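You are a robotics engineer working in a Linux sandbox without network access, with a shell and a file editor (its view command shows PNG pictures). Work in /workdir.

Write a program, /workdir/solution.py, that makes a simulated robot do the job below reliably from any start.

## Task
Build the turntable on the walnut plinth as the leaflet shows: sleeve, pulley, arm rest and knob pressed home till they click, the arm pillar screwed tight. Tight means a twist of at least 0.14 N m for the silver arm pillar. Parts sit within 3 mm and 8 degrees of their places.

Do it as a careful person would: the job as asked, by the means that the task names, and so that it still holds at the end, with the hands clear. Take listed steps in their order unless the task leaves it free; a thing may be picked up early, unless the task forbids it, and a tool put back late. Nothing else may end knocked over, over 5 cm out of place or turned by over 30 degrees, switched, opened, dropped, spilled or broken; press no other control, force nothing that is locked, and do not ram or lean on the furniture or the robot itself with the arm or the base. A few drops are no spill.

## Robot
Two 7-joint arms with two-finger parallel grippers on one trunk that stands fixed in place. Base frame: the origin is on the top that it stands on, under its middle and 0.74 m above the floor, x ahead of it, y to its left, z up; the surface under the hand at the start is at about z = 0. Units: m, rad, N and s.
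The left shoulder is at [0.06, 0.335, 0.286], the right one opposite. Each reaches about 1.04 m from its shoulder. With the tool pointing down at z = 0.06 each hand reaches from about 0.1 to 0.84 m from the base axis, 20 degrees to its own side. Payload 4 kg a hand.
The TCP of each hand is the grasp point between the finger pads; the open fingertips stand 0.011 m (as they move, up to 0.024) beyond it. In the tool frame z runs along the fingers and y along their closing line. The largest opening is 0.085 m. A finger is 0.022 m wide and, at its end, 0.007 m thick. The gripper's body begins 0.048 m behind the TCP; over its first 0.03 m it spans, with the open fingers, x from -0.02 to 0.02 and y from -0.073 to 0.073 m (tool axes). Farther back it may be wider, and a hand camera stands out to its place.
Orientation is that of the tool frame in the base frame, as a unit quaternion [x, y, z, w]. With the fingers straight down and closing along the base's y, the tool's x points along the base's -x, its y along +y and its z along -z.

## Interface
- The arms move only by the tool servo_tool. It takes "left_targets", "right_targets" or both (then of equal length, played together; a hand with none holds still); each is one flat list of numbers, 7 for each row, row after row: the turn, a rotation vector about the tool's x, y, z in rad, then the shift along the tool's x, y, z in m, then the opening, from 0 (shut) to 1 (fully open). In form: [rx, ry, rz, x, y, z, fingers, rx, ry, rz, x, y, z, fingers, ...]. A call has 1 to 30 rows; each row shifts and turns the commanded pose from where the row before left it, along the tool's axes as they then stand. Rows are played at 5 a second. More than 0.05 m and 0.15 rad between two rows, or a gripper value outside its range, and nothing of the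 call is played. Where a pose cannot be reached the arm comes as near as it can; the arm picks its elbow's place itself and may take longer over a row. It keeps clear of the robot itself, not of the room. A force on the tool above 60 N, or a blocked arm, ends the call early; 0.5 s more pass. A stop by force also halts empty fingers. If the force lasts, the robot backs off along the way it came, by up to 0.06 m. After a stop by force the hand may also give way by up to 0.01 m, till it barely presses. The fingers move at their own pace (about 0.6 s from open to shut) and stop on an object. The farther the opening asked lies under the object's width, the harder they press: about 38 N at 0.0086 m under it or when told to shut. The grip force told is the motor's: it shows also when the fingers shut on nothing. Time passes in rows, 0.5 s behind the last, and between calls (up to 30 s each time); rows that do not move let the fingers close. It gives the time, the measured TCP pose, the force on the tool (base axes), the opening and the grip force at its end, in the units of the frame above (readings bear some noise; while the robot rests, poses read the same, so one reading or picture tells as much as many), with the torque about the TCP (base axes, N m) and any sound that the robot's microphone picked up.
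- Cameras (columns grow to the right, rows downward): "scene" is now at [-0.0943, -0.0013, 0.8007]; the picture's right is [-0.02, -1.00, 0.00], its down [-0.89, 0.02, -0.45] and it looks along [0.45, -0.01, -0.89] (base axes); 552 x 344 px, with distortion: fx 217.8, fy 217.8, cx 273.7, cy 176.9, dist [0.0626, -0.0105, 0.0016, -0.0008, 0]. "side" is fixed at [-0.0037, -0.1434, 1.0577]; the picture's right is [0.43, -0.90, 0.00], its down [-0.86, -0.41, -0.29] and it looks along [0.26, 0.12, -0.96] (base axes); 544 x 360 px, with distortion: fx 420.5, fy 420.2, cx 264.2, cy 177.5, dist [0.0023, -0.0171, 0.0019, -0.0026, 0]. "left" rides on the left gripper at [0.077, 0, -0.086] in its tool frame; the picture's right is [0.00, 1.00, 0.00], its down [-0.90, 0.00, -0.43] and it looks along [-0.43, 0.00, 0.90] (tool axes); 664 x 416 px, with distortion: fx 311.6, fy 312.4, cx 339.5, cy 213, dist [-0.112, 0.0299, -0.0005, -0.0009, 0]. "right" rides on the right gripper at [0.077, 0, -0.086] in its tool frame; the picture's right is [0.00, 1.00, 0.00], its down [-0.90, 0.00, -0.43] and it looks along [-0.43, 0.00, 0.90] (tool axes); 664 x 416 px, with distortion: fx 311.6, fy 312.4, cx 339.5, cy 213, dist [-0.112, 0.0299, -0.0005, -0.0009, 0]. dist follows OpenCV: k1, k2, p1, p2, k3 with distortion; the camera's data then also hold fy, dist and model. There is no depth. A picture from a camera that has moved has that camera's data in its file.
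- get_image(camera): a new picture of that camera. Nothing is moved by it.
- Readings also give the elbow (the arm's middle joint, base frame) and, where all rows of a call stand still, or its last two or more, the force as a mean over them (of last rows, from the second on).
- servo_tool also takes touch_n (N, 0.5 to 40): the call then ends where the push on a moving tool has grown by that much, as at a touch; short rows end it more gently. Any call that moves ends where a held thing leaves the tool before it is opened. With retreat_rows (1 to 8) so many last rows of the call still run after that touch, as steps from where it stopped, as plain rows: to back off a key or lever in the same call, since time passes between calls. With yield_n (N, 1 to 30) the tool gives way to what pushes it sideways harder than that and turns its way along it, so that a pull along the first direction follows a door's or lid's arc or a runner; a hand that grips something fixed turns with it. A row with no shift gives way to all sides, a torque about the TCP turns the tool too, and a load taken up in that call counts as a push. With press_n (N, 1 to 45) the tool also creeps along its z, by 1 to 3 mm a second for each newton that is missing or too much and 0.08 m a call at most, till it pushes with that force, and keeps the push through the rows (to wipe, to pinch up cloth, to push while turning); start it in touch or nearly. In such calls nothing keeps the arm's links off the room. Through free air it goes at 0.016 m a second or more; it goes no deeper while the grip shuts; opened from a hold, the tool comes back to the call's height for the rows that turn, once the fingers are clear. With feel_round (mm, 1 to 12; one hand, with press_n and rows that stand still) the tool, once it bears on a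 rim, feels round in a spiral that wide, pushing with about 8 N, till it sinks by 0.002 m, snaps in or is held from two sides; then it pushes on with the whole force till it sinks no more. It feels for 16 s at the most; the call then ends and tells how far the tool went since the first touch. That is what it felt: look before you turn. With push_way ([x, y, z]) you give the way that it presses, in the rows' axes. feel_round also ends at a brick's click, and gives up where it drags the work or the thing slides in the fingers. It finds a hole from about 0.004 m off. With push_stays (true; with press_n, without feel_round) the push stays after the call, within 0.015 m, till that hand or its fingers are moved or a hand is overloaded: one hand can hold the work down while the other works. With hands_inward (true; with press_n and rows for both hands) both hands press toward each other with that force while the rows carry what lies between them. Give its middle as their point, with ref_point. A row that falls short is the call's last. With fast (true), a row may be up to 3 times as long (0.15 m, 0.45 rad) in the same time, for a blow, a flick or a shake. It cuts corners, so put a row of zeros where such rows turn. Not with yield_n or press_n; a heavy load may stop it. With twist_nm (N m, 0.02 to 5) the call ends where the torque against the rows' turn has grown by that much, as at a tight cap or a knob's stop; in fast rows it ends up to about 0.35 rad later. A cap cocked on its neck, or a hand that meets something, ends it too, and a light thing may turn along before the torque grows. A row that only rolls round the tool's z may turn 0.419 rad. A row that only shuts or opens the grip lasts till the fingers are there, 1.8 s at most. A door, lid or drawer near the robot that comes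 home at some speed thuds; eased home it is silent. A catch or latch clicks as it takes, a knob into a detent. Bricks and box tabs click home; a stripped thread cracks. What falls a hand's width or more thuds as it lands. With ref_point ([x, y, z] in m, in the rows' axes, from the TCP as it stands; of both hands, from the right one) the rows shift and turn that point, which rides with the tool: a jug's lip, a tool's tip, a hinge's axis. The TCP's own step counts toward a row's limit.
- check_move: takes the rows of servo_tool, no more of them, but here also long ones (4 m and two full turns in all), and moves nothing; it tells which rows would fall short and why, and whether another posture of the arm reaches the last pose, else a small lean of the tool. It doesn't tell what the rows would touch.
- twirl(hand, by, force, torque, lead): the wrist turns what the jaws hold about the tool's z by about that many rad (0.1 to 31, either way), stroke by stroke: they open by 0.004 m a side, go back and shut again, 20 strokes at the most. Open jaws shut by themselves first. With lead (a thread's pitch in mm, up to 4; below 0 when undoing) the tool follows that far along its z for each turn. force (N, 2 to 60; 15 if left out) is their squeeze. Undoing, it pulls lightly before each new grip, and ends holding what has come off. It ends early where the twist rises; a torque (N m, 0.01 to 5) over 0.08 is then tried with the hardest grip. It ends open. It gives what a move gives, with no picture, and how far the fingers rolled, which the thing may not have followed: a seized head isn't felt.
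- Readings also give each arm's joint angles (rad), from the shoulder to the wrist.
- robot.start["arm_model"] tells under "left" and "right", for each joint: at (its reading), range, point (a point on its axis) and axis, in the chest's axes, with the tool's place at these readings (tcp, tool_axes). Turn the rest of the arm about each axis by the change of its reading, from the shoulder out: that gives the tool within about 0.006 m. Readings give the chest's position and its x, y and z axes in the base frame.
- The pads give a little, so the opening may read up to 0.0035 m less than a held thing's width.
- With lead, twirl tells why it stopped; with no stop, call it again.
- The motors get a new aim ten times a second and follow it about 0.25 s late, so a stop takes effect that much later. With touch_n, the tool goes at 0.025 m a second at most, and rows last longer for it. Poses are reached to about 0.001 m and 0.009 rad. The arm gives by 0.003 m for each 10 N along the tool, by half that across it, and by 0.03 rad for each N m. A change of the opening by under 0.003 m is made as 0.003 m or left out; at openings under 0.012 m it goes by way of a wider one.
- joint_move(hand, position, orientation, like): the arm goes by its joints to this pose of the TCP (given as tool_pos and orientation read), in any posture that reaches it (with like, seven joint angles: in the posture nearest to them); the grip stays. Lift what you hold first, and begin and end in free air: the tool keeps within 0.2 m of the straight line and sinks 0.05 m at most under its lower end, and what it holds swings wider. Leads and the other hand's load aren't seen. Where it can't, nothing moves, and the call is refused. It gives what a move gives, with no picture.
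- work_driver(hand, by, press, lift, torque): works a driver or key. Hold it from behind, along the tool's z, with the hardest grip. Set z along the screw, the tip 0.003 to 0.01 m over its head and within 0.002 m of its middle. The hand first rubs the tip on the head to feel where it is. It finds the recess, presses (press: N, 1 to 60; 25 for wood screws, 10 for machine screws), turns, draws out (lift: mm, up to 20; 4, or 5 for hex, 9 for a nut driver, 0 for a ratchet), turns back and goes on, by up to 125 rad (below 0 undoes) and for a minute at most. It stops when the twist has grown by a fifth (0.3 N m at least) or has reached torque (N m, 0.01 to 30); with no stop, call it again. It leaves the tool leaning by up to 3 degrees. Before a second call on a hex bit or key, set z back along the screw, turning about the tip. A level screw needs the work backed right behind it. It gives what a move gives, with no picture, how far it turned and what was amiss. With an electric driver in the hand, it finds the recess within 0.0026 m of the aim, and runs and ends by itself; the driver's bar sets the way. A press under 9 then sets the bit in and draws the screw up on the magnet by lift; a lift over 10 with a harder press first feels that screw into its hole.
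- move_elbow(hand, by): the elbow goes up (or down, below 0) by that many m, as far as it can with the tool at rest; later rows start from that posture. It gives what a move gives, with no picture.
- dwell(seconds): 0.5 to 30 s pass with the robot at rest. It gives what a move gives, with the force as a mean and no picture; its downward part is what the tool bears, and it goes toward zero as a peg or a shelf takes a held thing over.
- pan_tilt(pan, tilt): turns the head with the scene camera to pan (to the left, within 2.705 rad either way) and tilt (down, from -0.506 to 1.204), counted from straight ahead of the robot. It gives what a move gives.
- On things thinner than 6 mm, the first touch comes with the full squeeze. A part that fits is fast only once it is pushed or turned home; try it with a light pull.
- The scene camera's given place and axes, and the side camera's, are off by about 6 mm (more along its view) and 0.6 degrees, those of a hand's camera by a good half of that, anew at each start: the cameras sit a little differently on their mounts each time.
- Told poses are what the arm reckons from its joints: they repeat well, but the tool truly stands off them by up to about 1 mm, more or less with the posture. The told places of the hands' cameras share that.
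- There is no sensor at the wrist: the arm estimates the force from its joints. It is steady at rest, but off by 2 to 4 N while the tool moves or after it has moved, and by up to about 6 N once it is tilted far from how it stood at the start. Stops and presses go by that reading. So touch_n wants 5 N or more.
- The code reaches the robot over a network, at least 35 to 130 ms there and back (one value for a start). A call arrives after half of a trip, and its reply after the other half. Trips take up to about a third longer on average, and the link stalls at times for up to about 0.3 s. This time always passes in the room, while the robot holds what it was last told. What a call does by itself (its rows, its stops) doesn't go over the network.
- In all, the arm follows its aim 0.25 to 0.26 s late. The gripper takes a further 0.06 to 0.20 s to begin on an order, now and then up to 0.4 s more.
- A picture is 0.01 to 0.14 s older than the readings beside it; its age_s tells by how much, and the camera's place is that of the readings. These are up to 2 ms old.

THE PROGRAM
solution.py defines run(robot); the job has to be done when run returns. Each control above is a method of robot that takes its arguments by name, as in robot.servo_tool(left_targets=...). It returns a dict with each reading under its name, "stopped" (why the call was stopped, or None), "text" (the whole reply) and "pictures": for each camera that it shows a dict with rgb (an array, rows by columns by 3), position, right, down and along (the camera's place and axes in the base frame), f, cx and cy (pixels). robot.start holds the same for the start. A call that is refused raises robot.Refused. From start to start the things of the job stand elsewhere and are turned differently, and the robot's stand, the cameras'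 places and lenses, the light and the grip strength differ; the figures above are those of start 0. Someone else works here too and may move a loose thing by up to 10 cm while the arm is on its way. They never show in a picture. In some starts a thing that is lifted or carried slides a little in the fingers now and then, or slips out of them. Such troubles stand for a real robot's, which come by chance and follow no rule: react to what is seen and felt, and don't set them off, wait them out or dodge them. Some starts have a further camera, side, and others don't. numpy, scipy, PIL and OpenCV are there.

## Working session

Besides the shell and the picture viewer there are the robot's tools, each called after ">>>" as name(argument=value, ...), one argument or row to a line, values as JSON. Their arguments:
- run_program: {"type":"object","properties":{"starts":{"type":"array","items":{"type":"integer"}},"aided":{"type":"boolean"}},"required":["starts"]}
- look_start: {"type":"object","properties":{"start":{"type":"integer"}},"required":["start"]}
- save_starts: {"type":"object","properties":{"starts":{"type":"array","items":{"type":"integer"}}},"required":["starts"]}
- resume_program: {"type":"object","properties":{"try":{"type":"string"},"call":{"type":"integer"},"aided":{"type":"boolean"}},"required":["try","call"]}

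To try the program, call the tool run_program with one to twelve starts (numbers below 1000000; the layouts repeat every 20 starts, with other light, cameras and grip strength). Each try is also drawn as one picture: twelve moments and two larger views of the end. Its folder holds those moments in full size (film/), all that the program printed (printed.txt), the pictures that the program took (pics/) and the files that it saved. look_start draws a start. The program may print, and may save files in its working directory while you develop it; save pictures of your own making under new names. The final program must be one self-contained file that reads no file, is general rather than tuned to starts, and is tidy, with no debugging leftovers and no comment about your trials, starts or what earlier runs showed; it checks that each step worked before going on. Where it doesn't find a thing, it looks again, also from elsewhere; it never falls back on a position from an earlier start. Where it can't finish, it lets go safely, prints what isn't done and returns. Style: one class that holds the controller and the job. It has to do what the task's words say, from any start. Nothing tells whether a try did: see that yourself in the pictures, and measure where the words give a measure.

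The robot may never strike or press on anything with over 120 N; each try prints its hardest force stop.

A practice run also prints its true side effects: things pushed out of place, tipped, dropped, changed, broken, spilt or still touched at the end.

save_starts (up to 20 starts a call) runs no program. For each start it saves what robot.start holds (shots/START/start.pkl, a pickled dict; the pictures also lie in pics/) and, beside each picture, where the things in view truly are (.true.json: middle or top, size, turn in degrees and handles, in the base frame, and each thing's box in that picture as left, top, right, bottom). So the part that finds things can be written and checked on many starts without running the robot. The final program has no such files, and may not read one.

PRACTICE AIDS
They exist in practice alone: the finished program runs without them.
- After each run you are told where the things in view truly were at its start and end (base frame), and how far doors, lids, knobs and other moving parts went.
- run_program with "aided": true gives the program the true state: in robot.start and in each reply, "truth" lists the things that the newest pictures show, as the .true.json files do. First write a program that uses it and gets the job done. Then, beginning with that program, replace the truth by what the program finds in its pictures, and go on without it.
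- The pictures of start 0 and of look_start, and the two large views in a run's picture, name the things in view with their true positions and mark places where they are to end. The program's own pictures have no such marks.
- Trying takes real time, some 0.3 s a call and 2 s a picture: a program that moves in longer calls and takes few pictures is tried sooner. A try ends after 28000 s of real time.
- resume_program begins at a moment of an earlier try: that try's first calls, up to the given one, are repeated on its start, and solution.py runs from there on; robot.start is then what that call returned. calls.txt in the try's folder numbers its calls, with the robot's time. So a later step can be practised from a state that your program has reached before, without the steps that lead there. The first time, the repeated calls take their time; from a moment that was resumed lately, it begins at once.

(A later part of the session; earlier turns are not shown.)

```bash
cd /workdir; cat src/c_move.py; cat src/i_job.py
```

```text
class TurntableBuilder:
    """Drives both arms and does the job."""

    def __init__(self, robot):
        self.robot = robot
        self.state = dict(robot.start)
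        self.arms = {hand: self.arm_facts(robot.start["arm_model"][hand]) for hand in HANDS}
        self.aim = {hand: self.pose(hand) for hand in HANDS}
        self.jaws = {hand: OPEN for hand in HANDS}
        self.load = {hand: None for hand in HANDS}
        self.lens = {hand: self.lens_of(robot.start["pictures"][hand]) for hand in HANDS}
        self.mount = {hand: CAMERA_MOUNT for hand in HANDS}
        self.calibrated, self.parked, self.given_up = set(), set(), set()
        self.plinth = self.board = self.leaflet = None
        self.shirt = self.clutter = []
        self.where, self.last_seen = {}, {}
        self.fitted = []
        self.sounds, self.tight, self.surveys = "", False, 0

    # ------------------------------------------------------------ readings and plain moves

    def call(self, control, **arguments):
        reply = getattr(self.robot, control)(**arguments)
        self.state.update(reply)
        self.sounds += " ".join(line for line in reply["text"].splitlines() if line.startswith("heard"))
        return reply

    def pose(self, hand):
        return frame(Rotation.from_quat(self.state[hand + "_orientation"]).as_matrix(),
                     self.state[hand + "_tool_pos"])

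    def joints(self, hand):
        return np.array(self.state[hand + "_joint angles"])

    def opening(self, hand):
        return float(self.state[hand + "_grip_width"])

    def rows(self, hand, poses, step=np.inf, spin=np.inf):
        """The servo's rows that lead from the present aim through the poses."""
        rows, last = [], self.aim[hand]
        for pose in poses:
            length, angle = apart(last, pose)
            count = int(max(1, np.ceil(length / step), np.ceil(angle / spin)))
            stops = [between(last, pose, k / count) for k in range(count + 1)]
            for one, two in zip(stops, stops[1:]):
                move = inverse(one) @ two
                rows.append([*turn_vector(move[:3, :3]), *move[:3, 3], self.jaws[hand] / OPEN])
            last = pose
        return np.array(rows)

    def glide(self, hand, poses, step=0.045, spin=0.14, **options):
        """Move through the poses; tells why the move was cut short, if it was."""
        rows = self.rows(hand, poses, step, spin)
        for chunk in np.array_split(rows, int(np.ceil(len(rows) / 30))):
            reply = self.call("servo_tool", **{hand + "_targets": chunk.ravel().tolist()}, **options)
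            if reply["stopped"]:
                self.aim[hand] = self.pose(hand)
                if "left the tool" in reply["stopped"] and self.load[hand]:
                    raise Setback(f"the {self.load[hand].name} slipped out of the fingers")
                return reply["stopped"]
        self.aim[hand] = poses[-1] if self.arrived(hand, poses[-1]) and "press_n" not in options else self.pose(hand)
        return None

    def go(self, hand, poses, **options):
        """Move through free air, and make sure of having arrived."""
        stopped = self.glide(hand, poses, **options)
        if stopped or not self.arrived(hand, poses[-1]):
            raise Setback(f"the {hand} hand did not get there ({stopped or 'out of reach'})")

    def arrived(self, hand, pose):
        length, angle = apart(self.pose(hand), pose)
        return length < 0.006 and angle < 0.05

    def steady(self, hand, pose):
        """Go to a pose near by, and take out what the servo leaves of the way."""
        self.go(hand, [pose])
        for _ in range(2):
            here = self.pose(hand)
            miss = np.r_[pose[:3, 3] - here[:3, 3], turn_vector(pose[:3, :3] @ here[:3, :3].T)]
            if np.linalg.norm(miss * (1, 1, 0.5, 0.04, 0.04, 0.04)) > 0.0005:
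                self.go(hand, [nudged(self.aim[hand], 0.8 * miss)])

    def shift(self, hand, by, **options):
        """Move the aim by so much, whether or not the tool follows; tells why the move was cut short."""
        return self.glide(hand, [shifted(self.aim[hand], by)], **options)

    def lower(self, hand, by, force):
        """Move straight down that far, or till the push has grown by the force; tells whether it touched."""
        if self.shift(hand, -by * EZ, step=0.003, touch_n=force):
            return True
        borne = self.pose(hand)[2, 3] - self.aim[hand][2, 3]
        if borne > 0.0015:
            self.shift(hand, borne * EZ)
        return borne > 0.0015

    def set_jaws(self, hand, opening):
        self.jaws[hand] = float(np.clip(opening, 0, OPEN))
        self.glide(hand, [self.aim[hand]] * 2)

    # ------------------------------------------------------------ kinematics

    def arm_facts(self, told):
        arm = SimpleNamespace(at=np.array(told["at"]), limit=np.array(told["range"]),
                              point=np.array(told["point"]) + self.state["chest position"], axis=unit(told["axis"]),
                              tool=frame(Rotation.from_matrix(np.array(told["tool_axes"]).T).as_matrix(),
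                                         np.array(told["tcp"]) + self.state["chest position"]))
        points, axes, tool = (a[0] for a in self.forward(arm, np.zeros((1, 7))))
        arm.sign = np.sign(axes[:, 1] + axes[:, 2])
        arm.shoulder = np.r_[points[0, :2], points[1, 2]]
        arm.upper, arm.fore = points[3, 2] - points[1, 2], points[5, 2] - points[3, 2]
        arm.offset, arm.hand = points[6, 1] - points[0, 1], tool[2, 3] - points[5, 2]
        arm.upright = tool[:3, :3]
        return arm

    @staticmethod
    def forward(arm, postures):
        """The joints' places and axes and the tool's pose for an array of postures."""
        moved = np.tile(np.eye(4), (len(postures), 1, 1))
        points, axes = [], []
        for j in range(7):
            points.append(moved[:, :3, :3] @ arm.point[j] + moved[:, :3, 3])
            axes.append(moved[:, :3, :3] @ arm.axis[j])
            step = np.tile(np.eye(4), (len(postures), 1, 1))
            step[:, :3, :3] = Rotation.from_rotvec((postures[:, j, None] - arm.at[j]) * arm.axis[j]).as_matrix()
            step[:, :3, 3] = arm.point[j] - step[:, :3, :3] @ arm.point[j]
            moved = moved @ step
        return np.stack(points, 1), np.stack(axes, 1), moved @ arm.tool

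    def postures(self, hand, poses):
        """Elbow-up joint angles for the poses, and how far they keep from the joints' ends."""
        arm = self.arms[hand]
        wrist = poses[:, :3, 3] - arm.hand * poses[:, :3, 2] - arm.shoulder
        radius = np.sqrt(np.maximum(wrist[:, 0] ** 2 + wrist[:, 1] ** 2 - arm.offset ** 2, 1e-6))
        azimuth = np.arctan2(wrist[:, 1], wrist[:, 0]) - np.arctan2(arm.offset, radius)
        span = radius ** 2 + wrist[:, 2] ** 2
        elbow = np.arccos(np.clip((span - arm.upper ** 2 - arm.fore ** 2) / (2 * arm.upper * arm.fore), -1, 1))
        shoulder = (np.arctan2(radius, wrist[:, 2])
                    - np.arctan2(arm.fore * np.sin(elbow), arm.upper + arm.fore * np.cos(elbow)))
        forearm = Rotation.from_euler("ZY", np.c_[azimuth, shoulder + elbow]).as_matrix()
        rest = forearm.transpose(0, 2, 1) @ poses[:, :3, :3] @ arm.upright.T
        angles = arm.sign * np.c_[azimuth, shoulder, 0 * azimuth, elbow, np.arctan2(rest[:, 1, 2], rest[:, 0, 2]),
                                  np.arccos(np.clip(rest[:, 2, 2], -1, 1)), np.arctan2(rest[:, 2, 1], -rest[:, 2, 0])]
        room = np.minimum(angles - arm.limit[:, 0], arm.limit[:, 1] - angles)
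        # Keep off the stretched elbow, the straight wrist and the wrist's turn, which wanders with the elbow.
        room = np.c_[room[:, :4], room[:, 4] - 0.8, room[:, 5], 0.4 * room[:, 6], elbow - 0.3, abs(angles[:, 5]) - 0.1]
        return angles, room.min(1)

    def arm_spheres(self, hand, postures):
        """Spheres along the upper arm and the forearm, with their radii."""
        points = self.forward(self.arms[hand], postures)[0]
        links = [(1, 3, k) for k in (0.25, 0.5, 0.75, 1)] + [(3, 5, k) for k in (0.2, 0.4, 0.6, 0.8)]
        return (np.stack([points[:, a] + k * (points[:, b] - points[:, a]) for a, b, k in links], 1),
                np.array([0.055, 0.05, 0.055, 0.07, 0.055, 0.05, 0.05, 0.055]))

    def column(self, hand):
        x, y = self.arms[hand].shoulder[:2] / MM
        return [cylinder(98, 0, 220, x, y), cylinder(130, 220, 340, x, y)]

    def arm_solids(self, hand):
        """The arm as it now stands, for the other arm to keep clear of."""
        points = self.forward(self.arms[hand], self.joints(hand)[None])[0][0] / MM
        tool = self.pose(hand)
        return ([rod(120, points[1], points[3]), rod(115, points[3], points[5]),
                 rod(130, points[3] - 60 * EZ, points[3] + 60 * EZ)]
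                + placed([cylinder(100, -360, -130), block((-55, 100), (-76, 76), (-175, 25))], tool))

    @staticmethod
    def other(hand):
        return HANDS[hand == HANDS[0]]

    # ------------------------------------------------------------ keeping clear

    def obstacles(self, without=()):
        """The solids on and round the table, less the named parts."""
        solids = [block((-2000, 2000), (-2000, 2000), (-100, 0))] + self.clutter
        solids += placed(PLINTH.solids + [block((-100, 100), (-140, 140), (0, 25))], self.plinth)
        solids += placed(BOARD.solids + SURROUNDINGS, self.board)
        solids += placed(LEAFLET.solids + LEAFLET_STAND, self.leaflet)
        for name, pose in self.where.items():
            if name not in without:
                solids += placed(PARTS[name].solids, pose)
        return solids

    def room_for(self, hand, poses, spheres, solids, other_arm=True):
        """For each pose: the gap of the hand's spheres to the robot or of the arm to anything, and the joints' room."""
        angles, room = self.postures(hand, poses)
        links, radii = self.arm_spheres(hand, angles)
        robot = MAST + self.column(self.other(hand)) + (self.arm_solids(self.other(hand)) if other_arm else [])
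        gap = np.minimum(clearance(robot + self.column(hand), carry_all(poses, spheres[:, :3]), spheres[:, 3], 0.04).min(1),
                         clearance(robot + solids, links, radii, 0.04).min(1))
        return gap, room

    def moving_spheres(self, hand):
        spheres = hand_spheres(self.opening(hand) if self.load[hand] else self.jaws[hand])
        if self.load[hand]:
            held = body_spheres(PARTS[self.load[hand].name])
            spheres = np.vstack([spheres, np.c_[carry(self.load[hand].pose, held[:, :3]), held[:, 3]]])
        return spheres

    def sweep(self, hand, start, end, lead=0):
        """Poses along the even turn of all joints from one pose to the other; the shoulder's turn may lead or lag."""
        arm = self.arms[hand]
        ends = self.postures(hand, np.array([start, end]))[0]
        if apart(start, self.aim[hand])[1] < 0.1:
            ends[0, 6] += 2 * np.pi * np.round((self.joints(hand)[6] - ends[0, 6]) / (2 * np.pi))

        def along(shares):
            ahead = np.outer(lead * shares * (1 - shares), (1, -1, -1, -1, -1, -1, 0))
            return self.forward(arm, ends[0] + (shares[:, None] + ahead) * (ends[1] - ends[0]))[2]

        fine = along(np.linspace(0, 1, 60))
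        effort = np.cumsum([0] + [max(length / 0.04, angle / 0.13) for length, angle in map(apart, fine, fine[1:])])
        count = int(np.ceil(effort[-1] + 1e-6))
        shares = np.r_[0, np.interp(np.linspace(0, effort[-1], count + 1)[1:-1], effort, np.linspace(0, 1, 60)), 1]
        poses = along(shares)
        first, last = inverse(poses[0]) @ start, inverse(poses[-1]) @ end
        return [pose @ between(first, last, share) for pose, share in zip(poses, shares)]

    def drawn_in(self, hand, pose, farthest, share=1.0):
        """The pose brought toward the arm's base, till its wrist is no farther from the shoulder than that."""
        wrist = pose[:3, 3] - self.arms[hand].hand * pose[:3, 2] - self.arms[hand].shoulder
        allowed = np.sqrt(max(farthest ** 2 - wrist[2] ** 2, 0.27 ** 2))
        return shifted(pose, -share * unit(wrist * (1, 1, 0)) * max(0, np.hypot(*wrist[:2]) - allowed))

    def ways(self, hand, start, goal):
        """Ways from one pose to another: up, across and down, the plainest first; the last keep near the arm's base."""
        level = [(h, h, 0, 0) for h in (0, 0.09, 0.125, 0.16, 0.2, 0.26, 0.33) if h > 0.1 or apart(start, goal)[0] < 0.1]
        sloping = [(*ends, 0, 0) for h in (0.2, 0.3) for ends in ((0.1, h), (h, 0.1), (0, h), (h, 0))]
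        curved = [(h, h, *curve) for h in (0.16, 0.22, 0.33) for curve in ((1, 0), (-1, 0), (0, 1))]
        for *heights, lead, draw_in in level + sloping + curved:
            path = self.sweep(hand, *(self.drawn_in(hand, shifted(pose, EZ * (height - pose[2, 3])), 0.72)
                                      if height > pose[2, 3] else pose for pose, height in zip((start, goal), heights)), lead)
            yield [self.drawn_in(hand, pose, 0, draw_in * min(1, 3 * min(k, len(path) - 1 - k) / len(path)))
                   for k, pose in enumerate(path)]

    def route(self, hand, start, goal):
        """The first way to the goal that is well clear of everything, else the clearest one that will do, or None."""
        spheres, solids = self.moving_spheres(hand), self.obstacles()
        best, least = None, -0.011
        for path in self.ways(hand, start, goal):
            poses = np.array([start, goal] + path + [between(start, path[0], 0.5), between(goal, path[-1], 0.5)])
            gap = self.room_for(hand, poses, spheres, solids)[0]
            gaps = clearance(solids, carry_all(poses, spheres[:, :3]), spheres[:, 3]).min(1)
            spare = min(2 * (gaps[2:-2].min() - min(0.02, gaps[:2].max() - 0.002)),
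                        4 * (gaps[-2:].min() - min(0.005, gaps[:2].min()) + 0.002),
                        gap[2:].min() - min(0.02, gap[:2].min() - 0.002))
            if spare > least:
                best, least = path, spare
            if spare > 0:
                break
        return best and [pose for pose in best if min(sum(apart(pose, start)), sum(apart(pose, goal))) > 1e-4] + [goal]

    def folded(self, hand, outward):
        """A pose near the arm's own base, turned that far to its own side."""
        azimuth = outward * (1 if hand == "left" else -1)
        return frame(tool_turn(azimuth + np.pi), self.arms[hand].shoulder * (1, 1, 0) + 0.27 * heading(azimuth) + 0.22 * EZ)

    def way_to(self, hand, goal):
        """A clear way from here to the goal, if need be by way of a folded pose, or None."""
        path = self.route(hand, self.aim[hand], goal)
        for stop in (self.folded(hand, outward) for outward in (0, -0.6, 0.6)):
            first = not path and self.route(hand, self.aim[hand], stop)
            second = first and self.route(hand, stop, goal)
            if second:
                path = first + second
        return path

    def shortfall(self, hand, poses):
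        """What the robot has against this way, or None; a slight miss at its very start does not count."""
        kept = sorted(set(np.linspace(0, len(poses) - 1, min(len(poses), 24)).astype(int)) | {max(0, len(poses) - 2)})
        try:
            reply = self.robot.check_move(**{hand + "_targets": self.rows(hand, [poses[k] for k in kept]).ravel().tolist()})
        except self.robot.Refused:
            return None
        slight = re.search(r"fall short: row [12](, [23])? \(row \d: joint \d at its end .*short by 0\.00", reply["text"])
        return reply["text"] if "would fall short" in reply["text"] and not (slight and len(kept) > 5) else None

    def unwind(self, hand):
        """Turn the shoulder back if the servo has let it wander; tells whether it did."""
        here = self.aim[hand]
        high = shifted(here, EZ * max(0, 0.24 - here[2, 3]))
        poses = np.array([here, high, self.drawn_in(hand, high, 0.62)])
        angles, room = self.postures(hand, poses)
        last = 1 if room[1] > min(0.1, room[2]) else 2
        if np.abs(self.joints(hand) - angles[0])[:3].max() < 0.5 or room[last] < 0:
            return False
        goal = poses[last]
        self.glide(hand, list(poses[1:last + 1]))
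        try:
            self.call("joint_move", hand=hand, position=goal[:3, 3].tolist(), like=angles[last].tolist(),
                      orientation=Rotation.from_matrix(goal[:3, :3]).as_quat().tolist())
        except self.robot.Refused:
            return False
        self.aim[hand] = goal if self.arrived(hand, goal) else self.pose(hand)
        return True

    def travel(self, hand, goal, onward=()):
        """Go to the goal if it, and the poses after it, can be reached; tells whether the hand went."""
        self.aim[hand] = self.pose(hand)
        if np.abs(self.joints(hand)[[0, 2]]).max() > 2.3:
            self.unwind(hand)
        for _ in range(3):
            path = self.way_to(hand, goal)
            if path is None:
                break
            if self.shortfall(hand, path + list(onward)):
                if self.unwind(hand):
                    continue
                break
            self.parked.discard(hand)
            stopped = self.glide(hand, path)
            if stopped:
                raise Setback(f"the {hand} hand was held up ({stopped})")
            if self.arrived(hand, goal):
                return True
            self.unwind(hand)
        return False

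    def park(self, hand):
        """Fold the arm away to its own side, as far as there is room."""
        if hand in self.parked:
            return
        poses, spheres = np.array([self.folded(hand, outward) for outward in np.linspace(0.2, 1.7, 11)]), self.moving_spheres(hand)
        gaps = clearance(self.obstacles(), carry_all(poses, spheres[:, :3]), spheres[:, 3]).min(1)
        for goal in poses[:max(1, np.argmax(np.r_[gaps, 0] < 0.02))][::-3]:
            if self.travel(hand, goal):
                self.parked.add(hand)
                return

    # ------------------------------------------------------------ the job

    def get_bearings(self):
        """Find the plinth, the leaflet and the parts."""
        self.calibrated.clear()
        self.find_plinth()
        views = []
        for hand in HANDS:
            views += self.ready(hand)
            if hand == HANDS[0]:
                self.place_leaflet(views)
            views += self.survey(hand, self.patch((-0.36, 0.36), (-0.54, 0.12) if hand == "right" else (-0.21, 0.42)), views)
            self.adjust(hand, [view for view in views if view.hand == hand], PLINTH, (3, 2, 2))
        self.place_shirt(views)
        for count in (6, 15):
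            self.take_stock(views, count)
        self.search(STEPS)

    def carrier(self):
        return next((hand for hand in HANDS if self.load[hand]), None)

    def on_seat(self, name, pose):
        """Whether a part in this pose sits on its pin or in its hole, wanting at most to be pressed or screwed home."""
        part, step = PARTS[name], STEPS[name]
        x, y, z = carry(inverse(self.seat(name)) @ pose, part.middle) - part.middle
        upright = abs(pose[2, 2]) if part.reversible else pose[2, 2]
        return np.hypot(x, y) < 0.003 and -0.004 < z < (step.depth - 0.003 if step.fastening else 0.003) and upright > 0.98

    def fetch(self, name):
        """Take a part so that it can be fitted, if need be after putting it down elsewhere or otherwise."""
        straight = STEPS[name].fastening == "thread"
        for _ in range(5):
            starts, goal = self.takings(name, self.where[name]), self.grips(name, self.seat(name))
            direct = self.reach_for(name, self.carries(starts, goal, 3, straight))
            plan = direct or self.reach_for(name, self.detours(name, starts, goal, straight))
            if not plan and distance(self.clutter, self.middle(name)) < 0.04:
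                self.dent_shirt(0.008)
                continue
            if not plan:
                break
            self.grip(name, plan)
            self.rise(plan.hand, 0.04)
            if direct:
                return plan
            self.put_down(plan.hand, self.drops(plan.hand, [plan.end]) or [plan.drop])
            self.locate(name)
        raise Setback(f"no hand can bring the {name} to its place")

    def bring(self, name):
        """Carry a part to the plinth and set it on its pin or in its hole."""
        hand, fastening = self.carrier(), STEPS[name].fastening
        if hand:
            drops = self.drops(hand, [self.seat(name)])
        else:
            plan = self.fetch(name)
            hand, drops = plan.hand, [plan.drop] + self.drops(plan.hand, [self.seat(name)])
        self.load[hand].tries += 1
        home = self.line_up(hand, drops)
        self.sounds = ""
        self.insert(hand, home, 0.003 if name == "rest" else 0)
        if fastening == "thread":
            self.screw(hand)
        else:
            if fastening == "click" and name != "rest":
                self.press(hand, 18)
            self.let_go(hand)

    def fasten(self, name):
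        """Press or screw home a part that sits on its place."""
        if STEPS[name].fastening == "thread" and not self.tight:
            grips = self.grips(name, self.where[name])
            plan = self.reach_for(name, self.carries([grips], grips, 3, True))
            if not plan:
                raise Setback(f"no hand gets at the {name}")
            self.grip(name, plan)
            self.screw(plan.hand)
        if name == "rest" and not self.clicked():
            self.square_rest()
        if STEPS[name].fastening == "click" and not self.clicked():
            self.press_home(name)

    def verify(self, name):
        """Make sure by sight that a part is where it belongs."""
        part, seat = PARTS[name], self.seat(name)
        pose = seat @ frame(turn(self.spin_at(name, seat, self.where[name]) * EZ))
        self.where[name] = pose
        views = self.close_ups(self.middle(name), 1, 0.8 * part.radius + np.array([0.15, 0.19, 0.25]))
        screens = self.screens([name])
        drift = self.drift(views[0], placed(part.solids, pose))[0] if views else np.eye(4)
        spread = np.array([0.0005, 0.0005, 0.002, 0, 0, 0.05 * part.keyed])
        seen = self.refine(part, drift @ pose, views, spread, (5, 3, 2, 2), screens)[0]
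        self.where[name] = inverse(drift) @ seen
        length, angle = apart(self.where[name], pose)
        if views and (length > 0.0025 or angle > 0.12 or not self.is_there(name, seen, views, screens)):
            self.inspect(name)
            if (name not in self.where or not self.on_seat(name, self.where[name])
                    or abs(self.middle(name)[2] - carry(seat, part.middle)[2]) > 0.003):
                raise Setback(f"the {name} is not in its place")
            self.where[name] = seat @ frame(turn(self.spin_at(name, seat, self.where[name], name != "rest") * EZ))

    def recover(self):
        """After a setback, get the hands clear and the plinth measured; a part that will not go in is put down."""
        for hand in HANDS:
            self.aim[hand] = self.pose(hand)
            load = self.load[hand]
            if load and not self.holding(hand):
                self.last_seen[load.name], self.load[hand] = self.held(hand), None
                self.jaws[hand] = self.opening(hand) if self.opening(hand) < load.width else load.width + 0.008
            if hand not in self.parked:
                self.rise(hand, 0.05 * (self.pose(hand)[2, 3] < 0.16))
        if self.calibrated:
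            self.check_plinth()
        hand = self.carrier()
        if hand and (self.load[hand].tries > 1 or not self.drops(hand, [self.seat(self.load[hand].name)])):
            self.put_away(hand)

    def put_away(self, hand):
        name = self.load[hand].name
        self.put_down(hand, self.drops(hand, [self.last_seen[name], *self.stops(name, self.free_spots(name, 2))]))

    def fit(self, name):
        """One step of the leaflet."""
        if not self.carrier():
            self.locate(name)
        if self.carrier() or not self.on_seat(name, self.where[name]):
            self.bring(name)
        self.fasten(name)
        self.verify(name)
        self.fitted.append(name)

    def persist(self, task, *arguments):
        """Do a task, and after a setback take it up again, a few times."""
        self.sounds, self.clutter, trouble = "", self.shirt, None
        for _ in range(8):
            try:
                if trouble:
                    self.recover()
                return task(*arguments)
            except Setback as setback:
                trouble = setback
                self.report(f"Setback: {trouble}.")
        raise trouble

    def report(self, text):
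        print(text)

    def stand_clear(self):
        """Let go of what is held and fold both arms away."""
        for hand in sorted(HANDS, key=lambda h: h in self.parked):
            try:
                if self.load[hand] and self.holding(hand):
                    self.put_away(hand)
                self.park(hand)
            except Setback as trouble:
                self.report(str(trouble))

    def build(self):
        try:
            self.persist(self.get_bearings)
            for name in STEPS:
                self.persist(self.fit, name)
        except Setback as trouble:
            self.report(f"Not done: {', '.join(name for name in STEPS if name not in self.fitted)} ({trouble}).")
        else:
            self.report("The turntable is built.")
        if self.plinth is not None:
            self.stand_clear()
```

```bash
cd /workdir; cat src/g_hands.py; cat src/d_see.py
```

```text
    # ------------------------------------------------------------ taking and putting down

    def held(self, hand):
        """The pose of the part in the hand."""
        return self.pose(hand) @ self.load[hand].pose

    def holding(self, hand):
        return self.load[hand] is not None and abs(self.opening(hand) - self.load[hand].width + 0.001) < 0.004

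    def ready(self, hand):
        """Get the other arm out of this one's way, and this one's camera measured; tells the views that it took."""
        self.park(self.other(hand))
        return [] if hand in self.calibrated else self.calibrate(hand)

    def play(self, name, tool, width):
        """How much wider than a part the jaws may stand here."""
        return next((p for p in (0.016, 0.011, 0.007) if self.margin(name, tool[None], width, p)[0] > 1.3), 0.004)

    def reach_for(self, name, plans):
        """Bring a hand over the part by the first of the plans that the arm can follow."""
        for plan in plans[:6]:
            self.ready(plan.hand)
            self.jaws[plan.hand] = plan.width and plan.width + self.play(name, plan.pick, plan.width)
            if self.travel(plan.hand, shifted(plan.pick, 0.045 * EZ), [plan.pick]):
                return plan
        return None

    def grip(self, name, plan, by_fork=False):
        """Go down round the part under the hand and shut the jaws on it."""
        hand, part = plan.hand, PARTS[name]
        view, screens = self.look(hand), self.screens([name])
        spread = np.diag([0.002, 0.002, 0.0002, 0, 0, 0.01 * part.keyed])
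        pose = self.refine(part, plan.start, [view], spread, (5, 3, 2, 2), screens)[0]
        if apart(pose, plan.start)[0] > 0.004 or not self.is_there(name, pose, [view], screens):
            self.forget(name)
            raise Setback(f"the {name} is no longer where it was")
        self.where[name] = pose = self.fork_pose(pose, [view], screens) if by_fork else pose
        pick = pose @ inverse(plan.start) @ plan.pick
        self.steady(hand, shifted(pick, 0.024 * EZ))
        for force in (8, 11):
            left = self.pose(hand)[2, 3] - pick[2, 3]
            if left > 0.0004:
                self.shift(hand, -left * EZ, step=0.006, touch_n=force)
        if self.pose(hand)[2, 3] - pick[2, 3] > 0.0025:
            self.forget(name)
            raise Setback(f"the fingers met something above the {name}")
        self.set_jaws(hand, 0)
        self.load[hand] = SimpleNamespace(name=name, width=plan.width, pose=inverse(self.pose(hand)) @ pose, tries=0)
        self.forget(name)
        if not self.holding(hand):
            raise Setback(f"the jaws did not get the {name}")

    def rise(self, hand, by):
        self.shift(hand, by * EZ, step=0.02)
        self.aim[hand] = self.pose(hand)

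    def let_go(self, hand, rise=0.05):
        """Open the jaws round the part and draw them up."""
        load = self.load[hand]
        self.where[load.name], self.load[hand] = self.held(hand), None
        self.set_jaws(hand, load.width + max(0.006, min(0.011, self.play(load.name, self.pose(hand), load.width))))
        self.rise(hand, rise)

    def carry_to(self, hand, drops, height):
        """Bring the held part to that high over the first of the tool's poses that the arm gets to."""
        for drop in drops[:8]:
            if self.travel(hand, shifted(drop, height * EZ), [drop]):
                if not self.holding(hand):
                    raise Setback(f"the {self.load[hand].name} is gone from the fingers")
                return drop
        raise Setback(f"the {hand} hand finds no way with the {self.load[hand].name}")

    def put_down(self, hand, drops):
        """Set the held part down on a free spot."""
        drop = self.carry_to(hand, drops, 0.03)
        for force in (5, 7):
            left = self.pose(hand)[2, 3] - drop[2, 3]
            if left > 0.0015:
                self.lower(hand, left + 0.004, force)
        self.let_go(hand)

    # ------------------------------------------------------------ fitting

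    def drift(self, view, screens=()):
        """How far the plinth and what is on it seem shifted from this posture, and the share of edges found."""
        things = [(PLINTH, self.plinth)] + [(PARTS[name], self.where[name]) for name in self.fitted]
        screens = [solid for thing, pose in things for solid in placed(thing.solids, pose)] + list(screens)
        spread = np.array([0.0012, 0.0012, 0.0005, 0, 0, 0.002])

        def moved(x):
            return nudged(self.plinth, x * spread) @ inverse(self.plinth)

        x, found = self.fit_edges(lambda x: [(view, inverse(moved(x)) @ self.camera(view), *thing) for thing in things],
                                  6, (5, 3, 2, 2), screens)
        return moved(x), found

    def side_view(self, hand):
        """A picture of the held part by the other hand's camera, from beside the fingers, or None."""
        helper, part, pose = self.other(hand), PARTS[self.load[hand].name], self.held(hand)
        poses, effort = self.vantages(helper, carry(pose, part.middle), (0.2, 0.25), (0.25, 0.45, 0.65), (-0.15, 0.1))
        eyes, points = (poses @ self.mount[helper])[:, :3, 3], carry(pose, part.edges[::3, :3])
        screens = placed(finger_solids(self.opening(hand)) + [cylinder(84, -300, -70)], self.pose(hand)) + self.screens()
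        covered = np.array([hidden(screens, points, eye).mean() for eye in eyes])
        across = np.abs(unit(eyes - points.mean(0)) @ self.pose(hand)[:3, 1])
        return self.look_from(helper, poses, 0.1 * effort + 2 * covered - across) if helper in self.calibrated else None

    def study_load(self, hand, view, drift):
        """Fit how the part sits in the fingers; if it seems to have slid or tipped, look from the side as well."""
        load = self.load[hand]
        part, pose = PARTS[load.name], view.tool @ load.pose
        x, y, z = view.tool[:3, :3].T
        pivot, spin = carry(view.tool, (0, 0, fingertip(load.width) - 0.006)), 0.01 * z + 0.05 * part.keyed * pose[:3, 2]

        def freedoms(shifts, turns):
            return np.block([[shifts, np.cross(turns.T, pose[:3, 3] - pivot).T], [np.zeros((3, 3)), turns]])

        firm = freedoms(np.c_[0.001 * x, 0.0005 * y, 0.0004 * z], np.c_[0.008 * x, 0.02 * y, spin])
        loose = freedoms(np.c_[0.0015 * x, 0.0005 * y, 0.004 * unit(z - EZ)], np.c_[0.008 * x, 0.1 * y, spin])
        fingers = placed(finger_solids(view.opening), view.tool)

        def fit(views):
            fits = [self.refine(part, pose, views, firm, (4, 3, 2, 2), fingers)[0]]
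            fits += [self.refine(part, nudged(pose, loose @ (0, 0, slide, 0, tip, 0)), views, loose, (5, 3, 2, 2), fingers)[0]
                     for slide, tip in product((-1, 0, 1, 2), (0, -1.5, 1.5))]
            matches = [self.edge_match(part, f, views, fingers).mean() * (0.88 if k else 1) for k, f in enumerate(fits)]
            return fits[0], fits[int(np.argmax(matches))], max(matches)

        plain, best, match = fit([view])
        if best is not plain or match < 0.27 or load.tries > 1 or apart(plain, pose)[0] > 0.0015:
            side, best = self.side_view(hand), plain
            if side:
                side.tool = drift @ inverse(self.drift(side, fingers + placed(part.solids, pose))[0]) @ side.tool
                _, best, match = fit([view, side])
                self.park(self.other(hand))
        load.pose = inverse(view.tool) @ best
        if match < 0.2:
            raise Setback(f"the {load.name} does not sit in the fingers as it should")

    @staticmethod
    def spin_at(name, seat, pose, freely=False):
        """The turn about its axis, of those that its seat allows, that is nearest to a part's own."""
        own = (inverse(seat) @ pose)[:3, :3]
        own = np.arctan2(own[1, 0] - own[0, 1], own[0, 0] + own[1, 1])
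        allowed = np.array([0, np.pi]) if name == "rest" else PARTS[name].spins
        return own if freely else allowed[np.cos(allowed - own).argmax()]

    def line_up(self, hand, drops):
        """Bring the held part over its pin or hole; tells the pose in which it will be home, as seen from here."""
        load = self.load[hand]
        part, step = PARTS[load.name], STEPS[load.name]
        for _ in range(3):
            drop = self.carry_to(hand, drops, step.depth + 0.014 + 0.5 * min(load.width, 0.045))
            view, before = self.look(hand), load.pose
            drift, found = self.drift(view, placed(part.solids, self.held(hand)))
            if found < 0.35:
                raise Setback("the plinth is not where it was")
            self.study_load(hand, view, drift)
            home = drift @ self.seat(load.name)
            home = home @ frame(turn(self.spin_at(load.name, home, self.held(hand), len(part.spins) == 24) * EZ))
            if apart(load.pose, before)[0] < 0.003 and apart(home @ inverse(load.pose), drop)[1] < 0.07:
                return home
            drops = self.drops(hand, [self.seat(load.name)])
        raise Setback(f"the {load.name} keeps shifting in the fingers")

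    def insert(self, hand, home, short=0.0):
        """Lower the held part onto its pin or into its hole, till it bears or is that short of home."""
        name = self.load[hand].name
        depth = STEPS[name].depth

        def left():
            return self.held(hand)[2, 3] - home[2, 3]

        self.steady(hand, shifted(home @ inverse(self.load[hand].pose), (depth + 0.004) * EZ))
        felt = False
        for force in (6, 8, 8, 10, 12):
            touched = self.lower(hand, left() - (short or -0.005), force)
            if left() < max(short + 0.001, 0.0022 + THREAD_LENGTH * (name == "pillar")):
                return
            if touched and left() > depth - 0.0025 and force > 6 and not felt:
                self.glide(hand, [self.aim[hand]] * 3, press_n=8, feel_round=3, push_way=(-self.aim[hand][2, :3]).tolist())
                felt = True
        if left() > depth / 2:
            raise Setback(f"the {name} does not go in")

    def touch_top(self, name):
        """Lay the shut fingertips on a part's top; tells the hand, and how far the part stands above its seat."""
        top = PARTS[name].edges[:, 2].max()
        # The fingertips have to lie across both prongs of the arm rest's fork, or they wedge between them.
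        ways = top_holds(top, 0, np.pi / 2 + np.array([0, 0.2, -0.2]), [0]) if name == "rest" else top_holds(top, 0, np.arange(12) * np.pi / 12)
        grips = self.grips(name, self.where[name] if name == "rest" else self.seat(name), ways)
        plan = self.reach_for(name, self.carries([grips], grips, 3))
        if not plan:
            raise Setback(f"no hand gets over the {name}")
        hand, drift = plan.hand, self.drift(self.look(plan.hand))[0]
        pose = drift @ plan.pick
        self.steady(hand, shifted(pose, 0.012 * EZ))
        for force in (6, 8):
            self.lower(hand, self.pose(hand)[2, 3] - pose[2, 3] + 0.007, force)
        proud = self.pose(hand)[2, 3] - pose[2, 3]
        if proud < -0.004:
            self.forget(name)
            raise Setback(f"the {name} is not on its place")
        return hand, proud

    def clicked(self):
        return "snap" in self.sounds or "click" in self.sounds

    def press(self, hand, most):
        """Push straight down, harder and harder, till there is a click or the push is that hard."""
        total, force = np.zeros(3), np.zeros(3)
        rest = np.array(self.state[hand + "_contact_force"]) * (1, 1, 0)
        while not self.clicked() and force[2] < most - 2 and total[2] > -0.04:
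            by = np.r_[np.clip(force[:2] / 5000, -0.001, 0.001), -np.clip((most - force[2]) / 3000, 0.001, 0.004)]
            if self.glide(hand, [shifted(self.aim[hand], by)] * 3):
                return
            total, force = total + by, np.array(self.state[hand + "_contact_force"]) - rest
        self.shift(hand, -total, step=0.006)
        self.aim[hand] = self.pose(hand)

    def press_home(self, name):
        """Press a part that sits on its place till it clicks."""
        for _ in range(2):
            hand, proud = self.touch_top(name)
            if proud < 0.004:
                self.press(hand, 50)
            self.rise(hand, 0.05)
            if self.clicked():
                return
        raise Setback(f"the {name} does not click")

    def square_rest(self):
        """Turn the arm rest by its fork till that is seen to be in the line of the tonearm, and press it down."""
        ways = top_holds(0.0535, 0.018, np.zeros(1))
        for _ in range(4):
            start, seat = self.where["rest"], self.seat("rest")
            seat = shifted(seat, (start[2, 3] - seat[2, 3]) * EZ) @ frame(turn(self.spin_at("rest", seat, start) * EZ))
            plan = self.reach_for("rest", self.carries([self.grips("rest", start, ways)], self.grips("rest", seat, ways), 3))
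            if not plan:
                raise Setback("no hand gets at the arm rest's fork")
            hand = plan.hand
            self.grip("rest", plan, by_fork=True)
            axis, yaw = frame(None, self.held(hand)[:3, 3]), turn_vector(seat[:3, :3] @ self.held(hand)[:3, :3].T)[2]
            self.go(hand, [axis @ frame(turn(share * yaw * EZ)) @ inverse(axis) @ self.aim[hand]
                           for share in np.linspace(0, 1, 2 + int(abs(yaw) / 0.12))[1:]])
            if abs(yaw) < 0.05:
                self.press(hand, 20)
            self.let_go(hand)
            self.where["rest"] = seat
            if abs(yaw) < 0.05 or self.clicked():
                return
        raise Setback("the arm rest's fork does not stay square")

    def twirl(self, hand, by, twist):
        """Turn what is between the jaws clockwise; tells whether it stood firm against that twist."""
        reply = self.call("twirl", hand=hand, by=by, force=15, torque=twist, lead=THREAD_PITCH)
        self.aim[hand], self.jaws[hand] = self.pose(hand), self.opening(hand)
        return "rose to the torque" in reply["text"] and abs(reply["fingers rolled"]) < 0.3

    def screw(self, hand):
        """Run the held pillar down its stud and tighten it."""
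        self.where["pillar"], self.load[hand] = self.seat("pillar"), None
        self.tight = any(self.twirl(hand, 31, SNUG_TWIST) for _ in range(5))
        if self.tight:
            self.twirl(hand, 0.5, FULL_TWIST)
        self.rise(hand, 0.05)
        if not self.tight:
            raise Setback("the pillar does not come tight")

    # ------------------------------------------------------------ looking

    @staticmethod
    def lens_of(picture):
        return SimpleNamespace(fx=picture["f"], fy=picture.get("fy", picture["f"]), cx=picture["cx"], cy=picture["cy"],
                               dist=np.array(picture.get("dist", np.zeros(5))), size=picture["rgb"].shape[1::-1])

    def look(self, hand):
        picture = self.call("get_image", camera=hand)["pictures"][hand]
        image = cv2.GaussianBlur(picture["rgb"].astype(np.float32), (0, 0), 0.7)
< truncated lines 280-294 >
...screens = placed(finger_solids(view.opening), view.tool) + list(screens)
        return edges[~hidden(screens, carry(pose, edges[:, :3]), camera[:3, 3])]

    def fit_edges(self, arrange, count, reaches, screens=()):
        """Fit `count` unknowns, each in units of its uncertainty, to the edges in the pictures.

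        arrange(x) lists (view, camera pose, thing, thing's pose); the result is x and the share of edges found."""
        x, found = np.zeros(count), 0.0
        for reach in reaches:
            probes = [arrange(x + 0.01 * step) for step in np.eye(count)]
            slopes, offsets, contrasts = [], [], []
            for k, (view, camera, thing, pose) in enumerate(arrange(x)):
                edges = self.seen_edges(view, camera, thing, pose, screens)
                if len(edges) < 5:
                    continue
                pixels, normals = edge_pixels(view.lens, inverse(camera) @ pose, edges)
                moved = [project(view.lens, carry(inverse(p[k][1]) @ p[k][3], edges[:, :3])) for p in probes]
                slopes.append(((np.array(moved) - pixels) * normals).sum(-1).T / 0.01)
                offset, contrast = find_edges(view.image, pixels, normals, reach)
                offsets.append(offset)
                contrasts.append(contrast)
            if not slopes:
                return x, 0.0
            slope, offset, contrast = np.vstack(slopes), np.concatenate(offsets), np.concatenate(contrasts)
            step = np.zeros(count)
            for tolerance in (1.0, 0.4, 0.25, 0.25, 0.25):
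                miss = offset - slope @ step
                weight = contrast ** 2 / (contrast ** 2 + 64) / (1 + (miss / (tolerance * reach)) ** 2)
                step = np.linalg.solve(slope.T @ (slope * weight[:, None]) + np.eye(count),
                                       slope.T @ (weight * offset) - x)
            x = x + step
            found = float(np.mean((np.abs(offset - slope @ step) < 0.8) & (contrast > 4)))
        return x, found

    def refine(self, thing, pose, views, spread, reaches, screens=()):
        """Fit a thing's pose; spread gives the uncertainty of its six freedoms (or a matrix of them)."""
        spread = np.diag(spread) if np.ndim(spread) == 1 else spread
        spread = spread[:, np.abs(spread).sum(0) > 0]
        x, found = self.fit_edges(lambda x: [(v, self.camera(v), thing, nudged(pose, spread @ x)) for v in views],
                                  spread.shape[1], reaches, screens)
        return nudged(pose, spread @ x), found

    def vantages(self, hand, target, distances, leans=(-0.3, 0, 0.25), pitches=(-0.25, 0)):
        """Clear poses from which the hand's camera has the target in sight, with the effort to get there."""
        poses = []
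        for azimuth, lean, far, pitch in product(np.arange(24) * np.pi / 12, leans, distances, pitches):
            camera = frame(tool_turn(azimuth, lean)) @ self.mount[hand]
            eye = target - far * camera[:3, :3] @ (0, np.sin(pitch), np.cos(pitch))
            poses.append(frame(tool_turn(azimuth, lean), eye - camera[:3, 3]))
        poses, effort = self.reachable(hand, np.array(poses))
        screens = self.tall_things(hand)
        around = target + 0.02 * np.array([EX, -EX, EY, -EY]) + 0.012 * EZ
        around = around[distance(screens, around) > 0.003]
        around = around[~hidden(screens, around, target + 0.004 * EZ)] if distance(screens, target) > 0 else around
        clear = np.array([not hidden(screens, around, (pose @ self.mount[hand])[:3, 3]).any() for pose in poses], bool)
        return poses[clear], effort[clear]

    def tall_things(self, hand):
        return (MAST + self.column(hand) + self.column(self.other(hand)) + self.arm_solids(self.other(hand))
                + placed(LEAFLET.solids, self.leaflet) + self.clutter)

    def reachable(self, hand, poses):
        spheres, solids = self.moving_spheres(hand), self.obstacles()
        gap, room = self.room_for(hand, poses, spheres, solids)
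        poses = poses[(gap > 0.025) & (room > 0.1)]
        if len(poses):
            poses = poses[clearance(solids, carry_all(poses, spheres[:, :3]), spheres[:, 3]).min(1) > 0.02]
        return poses, self.effort(hand, poses)

    def effort(self, hand, poses):
        """The largest turn of a joint on the way to each pose."""
        if not len(poses):
            return np.zeros(0)
        angles = self.postures(hand, np.concatenate([self.aim[hand][None], poses]))[0]
        angles[0, 6] = self.joints(hand)[6]
        return np.abs((angles[1:] - angles[0]) * (1.5, 1.5, 1, 1.5, 1, 1, 1)).max(1)

    def look_from(self, hand, poses, costs):
        """A picture from the cheapest of the poses that the arm gets to, or None."""
        for k in np.argsort(costs)[:6]:
            if self.travel(hand, poses[k]):
                return self.look(hand)
        return None

    # ------------------------------------------------------------ the plinth and the cameras

    def glimpse_plinth(self, picture):
        """The plinth's rough pose and how well it stands out: the red-brown oblong in a picture from afar."""
        cell = 0.004
        grid = np.stack(np.meshgrid(np.arange(-0.1, 0.9, cell), np.arange(-0.9, 0.9, cell), PLINTH_TOP * MM,
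                                    indexing="ij"), -1)[:, :, 0]
        camera = frame(np.c_[picture["right"], picture["down"], picture["along"]], picture["position"])
        lens = self.lens_of(picture)
        pixels = project(lens, carry(inverse(camera), grid))
        rgb = sample(picture["rgb"].astype(np.float32), pixels) + 8
        red = np.log(rgb[..., 0] / rgb[..., 1])
        red = np.clip(red - np.median(red), 0.1, 0.5) * in_picture(lens, pixels, 0)
        along, across = np.abs(np.mgrid[-50:51, -50:51] * cell)
        best = (-np.inf, None)
        for yaw in np.radians(np.arange(-40, 41, 2)):
            spin = cv2.getRotationMatrix2D((50, 50), np.degrees(yaw), 1)
            inside, border = (cv2.warpAffine(((along < 0.105 + m) & (across < 0.145 + m)).astype(np.float32), spin,
                                             (101, 101)) for m in (0, 0.02))
            border -= inside
            score = cv2.filter2D(red.astype(np.float32), -1, inside / inside.sum() - border / border.sum())
            at = np.unravel_index(score.argmax(), score.shape)
            if score[at] > best[0]:
                best = (score[at], frame(turn(yaw * EZ), grid[at] * (1, 1, 0)))
        return best

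    def overview(self):
        """A picture from the head; once the plinth is known, the arms are taken out of its way first."""
        if self.plinth is not None:
            for hand in HANDS:
                self.park(hand)
        return self.call("get_image", camera="scene")["pictures"]["scene"]

    def find_plinth(self):
        score, pose = self.glimpse_plinth(self.overview())
        for pan in (0, -0.6, 0.6):
            if score > 0.12:
                break
            self.call("pan_tilt", pan=pan, tilt=1.0)
            score, pose = self.glimpse_plinth(self.overview())
        if score <= 0.12:
            raise Setback("the plinth is not to be seen")
        self.plinth = self.board = pose
        self.leaflet = pose @ frame(None, (0.14, 0, 0))

    def adjust(self, hand, views, thing, reaches):
        """Fit the camera's mount, and for the first camera the plinth's pose; tells the share of edges found."""
        views = [v for v in views if len(self.seen_edges(v, self.camera(v), thing, self.plinth)) > 60]
        first = not self.calibrated - {hand}
        mount, plinth = self.mount[hand], self.plinth
        spread = np.r_[[0.003] * 3, [0.007] * 3, np.array([0.01, 0.01, 0, 0, 0, 0.03]) * (1 if first else 0.05),
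                       [0.0003] * 3 * len(views)]

        def arrange(x):
            step = x * spread
            return [(view, shifted(view.tool, slack) @ mount @ nudged(np.eye(4), step[:6]), thing,
                     nudged(plinth, step[6:12])) for view, slack in zip(views, step[12:].reshape(-1, 3))]

        x, found = self.fit_edges(arrange, len(spread), reaches)
        self.mount[hand] = mount @ nudged(np.eye(4), (x * spread)[:6])
        if first:
            self.plinth = self.board = nudged(plinth, (x * spread)[6:12])
        return found

    def calibrate(self, hand):
        """Find how the hand's camera sits on its mount, from views of the plinth from several sides."""
        toward = unit((self.arms[hand].shoulder - self.plinth[:3, 3]) * (1, 1, 0))
        views = []
        for far, lean, aside in ((0.3, -0.2, 0), (0.22, 0, 0.06), (0.3, 0, 0), (0.22, -0.3, -0.06)):
            target = carry(self.plinth, (-0.01, aside, PLINTH_TOP * MM)) + 0.04 * toward
            poses, effort = self.vantages(hand, target, (far, far + 0.05), (lean, lean - 0.15, lean + 0.15), (-0.15,))
            likeness = sum(np.exp(3 * (poses[:, :3, 0] @ v.tool[:3, 0] - 1)) for v in views)
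            view = self.look_from(hand, poses, 0.15 * effort + likeness)
            views += [view] if view else []
        if not self.calibrated:
            self.place_plinth(views)
        self.adjust(hand, views, DECK, (12, 12, 12, 8, 8, 8, 5, 4))
        if len(views) < 2 or self.adjust(hand, views, PLINTH, (3, 2, 2, 2)) < 0.45:
            self.mount[hand] = CAMERA_MOUNT
            raise Setback(f"the {hand} camera does not make out the plinth")
        self.calibrated.add(hand)
        return views

    def best_outline(self, views, shade, poses, inside, outside):
        """The pose at which the pictures' shade falls off most from the inside points to the outside ones."""
        score = np.zeros(len(poses))
        for view in views:
            within, without = (project(view.lens, carry_all(inverse(self.camera(view)) @ poses, points))
                               for points in (inside, outside))
            image = shade(view.image + 10)
            contrast = np.clip(sample(image, within) - sample(image, without), -0.3, 0.3)
            score += (contrast * in_picture(view.lens, within)).sum(1)
        return poses[score.argmax()]

    def place_plinth(self, views):
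        """Place the plinth by its red-brown top."""
        corners = np.array([(1, 1), (1, -1), (-1, -1), (-1, 1), (1, 1)])
        inside, outside = (np.vstack([stroke((*a, PLINTH_TOP), (*b, PLINTH_TOP), 2 * size.max() / 12)[:, :3]
                                      for a, b in zip(corners * size, corners[1:] * size)])
                           for size in (np.array([99, 139]), np.array([111, 151])))
        shifts = np.arange(-0.033, 0.034, 0.003)
        poses = np.array([self.plinth @ frame(turn(yaw * EZ), (x, y, 0))
                          for x, y, yaw in product(shifts, shifts, np.radians(np.arange(-6, 6.1, 1)))])
        self.plinth = self.best_outline(views, lambda rgb: np.log(rgb[..., 0] / rgb[..., 1]), poses, inside, outside)

    def place_leaflet(self, views):
        """Place the leaflet by its white border."""
        rim = np.vstack([stroke((-2, -210, 4), (-2, 210, 4), 14)] + [stroke((-2, y, 5), (-2, y, 200), 14) for y in (-210, 210)])
        inward = 0.003 * np.where(rim[:, 2:3] > 0.005, -np.sign(rim[:, 1:2]) * EY, EZ)
        inside, outside = ((rim[:, :3] + side * inward) @ turn(LEAFLET_LEAN * EY).T for side in (1, -1))
        poses = np.array([self.board @ frame(turn(yaw * EZ), (x, y, 0)) for x, y, yaw in product(
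            np.arange(0.125, 0.215, 0.003), np.arange(-0.06, 0.061, 0.003), np.radians(np.arange(-8, 8.1, 0.8)))])
        self.leaflet = self.best_outline(views, lambda rgb: np.log(rgb.min(-1)), poses, inside, outside)

    def place_shirt(self, views):
        """Place the shirt by its yellow outline."""
        hem = np.vstack([stroke((*a, 8), (*b, 8), 15)[:, :3] for a, b in zip(SHIRT_HEM, SHIRT_HEM[1:] + SHIRT_HEM)])
        poses = np.array([self.board @ frame(None, (x, y, 0))
                          for x, y in product(np.arange(-0.1, 0.18, 0.005), np.arange(-0.65, -0.45, 0.005))])
        self.shirt = placed(SHIRT, self.best_outline(views, lambda rgb: 0.5 * np.log(rgb[..., 1] / rgb[..., 2]), poses,
                                                     hem * (0.9, 0.9, 2), hem * (1.1, 1.1, 0)))
        self.clutter = self.shirt

    def dent_shirt(self, by):
        """Reckon with the shirt giving way by so much more to fingers that reach for a part beside it."""
        self.clutter = [SimpleNamespace(round=s.round, pose=shifted(s.pose, -by * EZ), half=np.maximum(s.half - (by, by, 0), MM))
                        for s in self.clutter]

    # ------------------------------------------------------------ looking over the table

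    def patch(self, xs, ys, spacing=0.03):
        """Points on the table, by their extents about the board."""
        return carry(self.board, [(x, y, 0.01) for x in np.arange(xs[0], xs[1] + 1e-6, spacing)
                                  for y in np.arange(ys[0], ys[1] + 1e-6, spacing)])

    def in_sight(self, hand, tool, points):
        """Which of the points a picture from this pose shows well."""
        camera, lens = tool @ self.mount[hand], self.lens[hand]
        local = carry(inverse(camera), points)
        ray = camera[:3, 3] - points
        good = (in_picture(lens, project(lens, local), 25) & (local[:, 2] > 0)
                & (np.linalg.norm(ray, axis=1) < 0.45) & (unit(ray)[:, 2] > 0.68))
        screens = self.tall_things(hand) + placed(DECK.solids, self.plinth) + placed(finger_solids(OPEN), tool)
        good[good] = ~hidden(screens, points[good], camera[:3, 3], 0.004)
        return good

    def survey(self, hand, points, views=(), most=9):
        """Pictures that, with those at hand, show each of the points twice."""
        self.set_jaws(hand, OPEN)
        self.surveys += 1
        spots = {tuple(np.round(p[:2] / 0.09) * 0.09) for p in points}
        poses = np.array([frame(tool_turn(azimuth, lean), (x, y, height)) for (x, y), azimuth, (lean, height) in
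                          product(spots, np.arange(8) * np.pi / 4 + 0.3 * self.surveys, ((-0.3, 0.21), (0, 0.24)))])
        poses, _ = self.reachable(hand, poses)
        if not len(poses):
            return []
        shows = np.array([self.in_sight(hand, pose, points) for pose in poses])
        wanted = np.full(len(points), 2.0) - sum(self.in_sight(v.hand, v.tool, points) for v in views)
        chosen = []
        while len(chosen) < most:
            gain = shows @ np.maximum(wanted, 0) ** 2
            for pose in chosen:
                gain[np.linalg.norm((poses @ self.mount[hand] - pose @ self.mount[hand])[:, :3, 3], axis=1) < 0.08] = 0
            if gain.max() < 6:
                break
            chosen.append(poses[gain.argmax()])
            wanted = wanted - shows[gain.argmax()]
        taken = []
        while chosen:
            pose = chosen.pop(int(self.effort(hand, np.array(chosen)).argmin()))
            if self.travel(hand, pose):
                taken.append(self.look(hand))
        return taken
```

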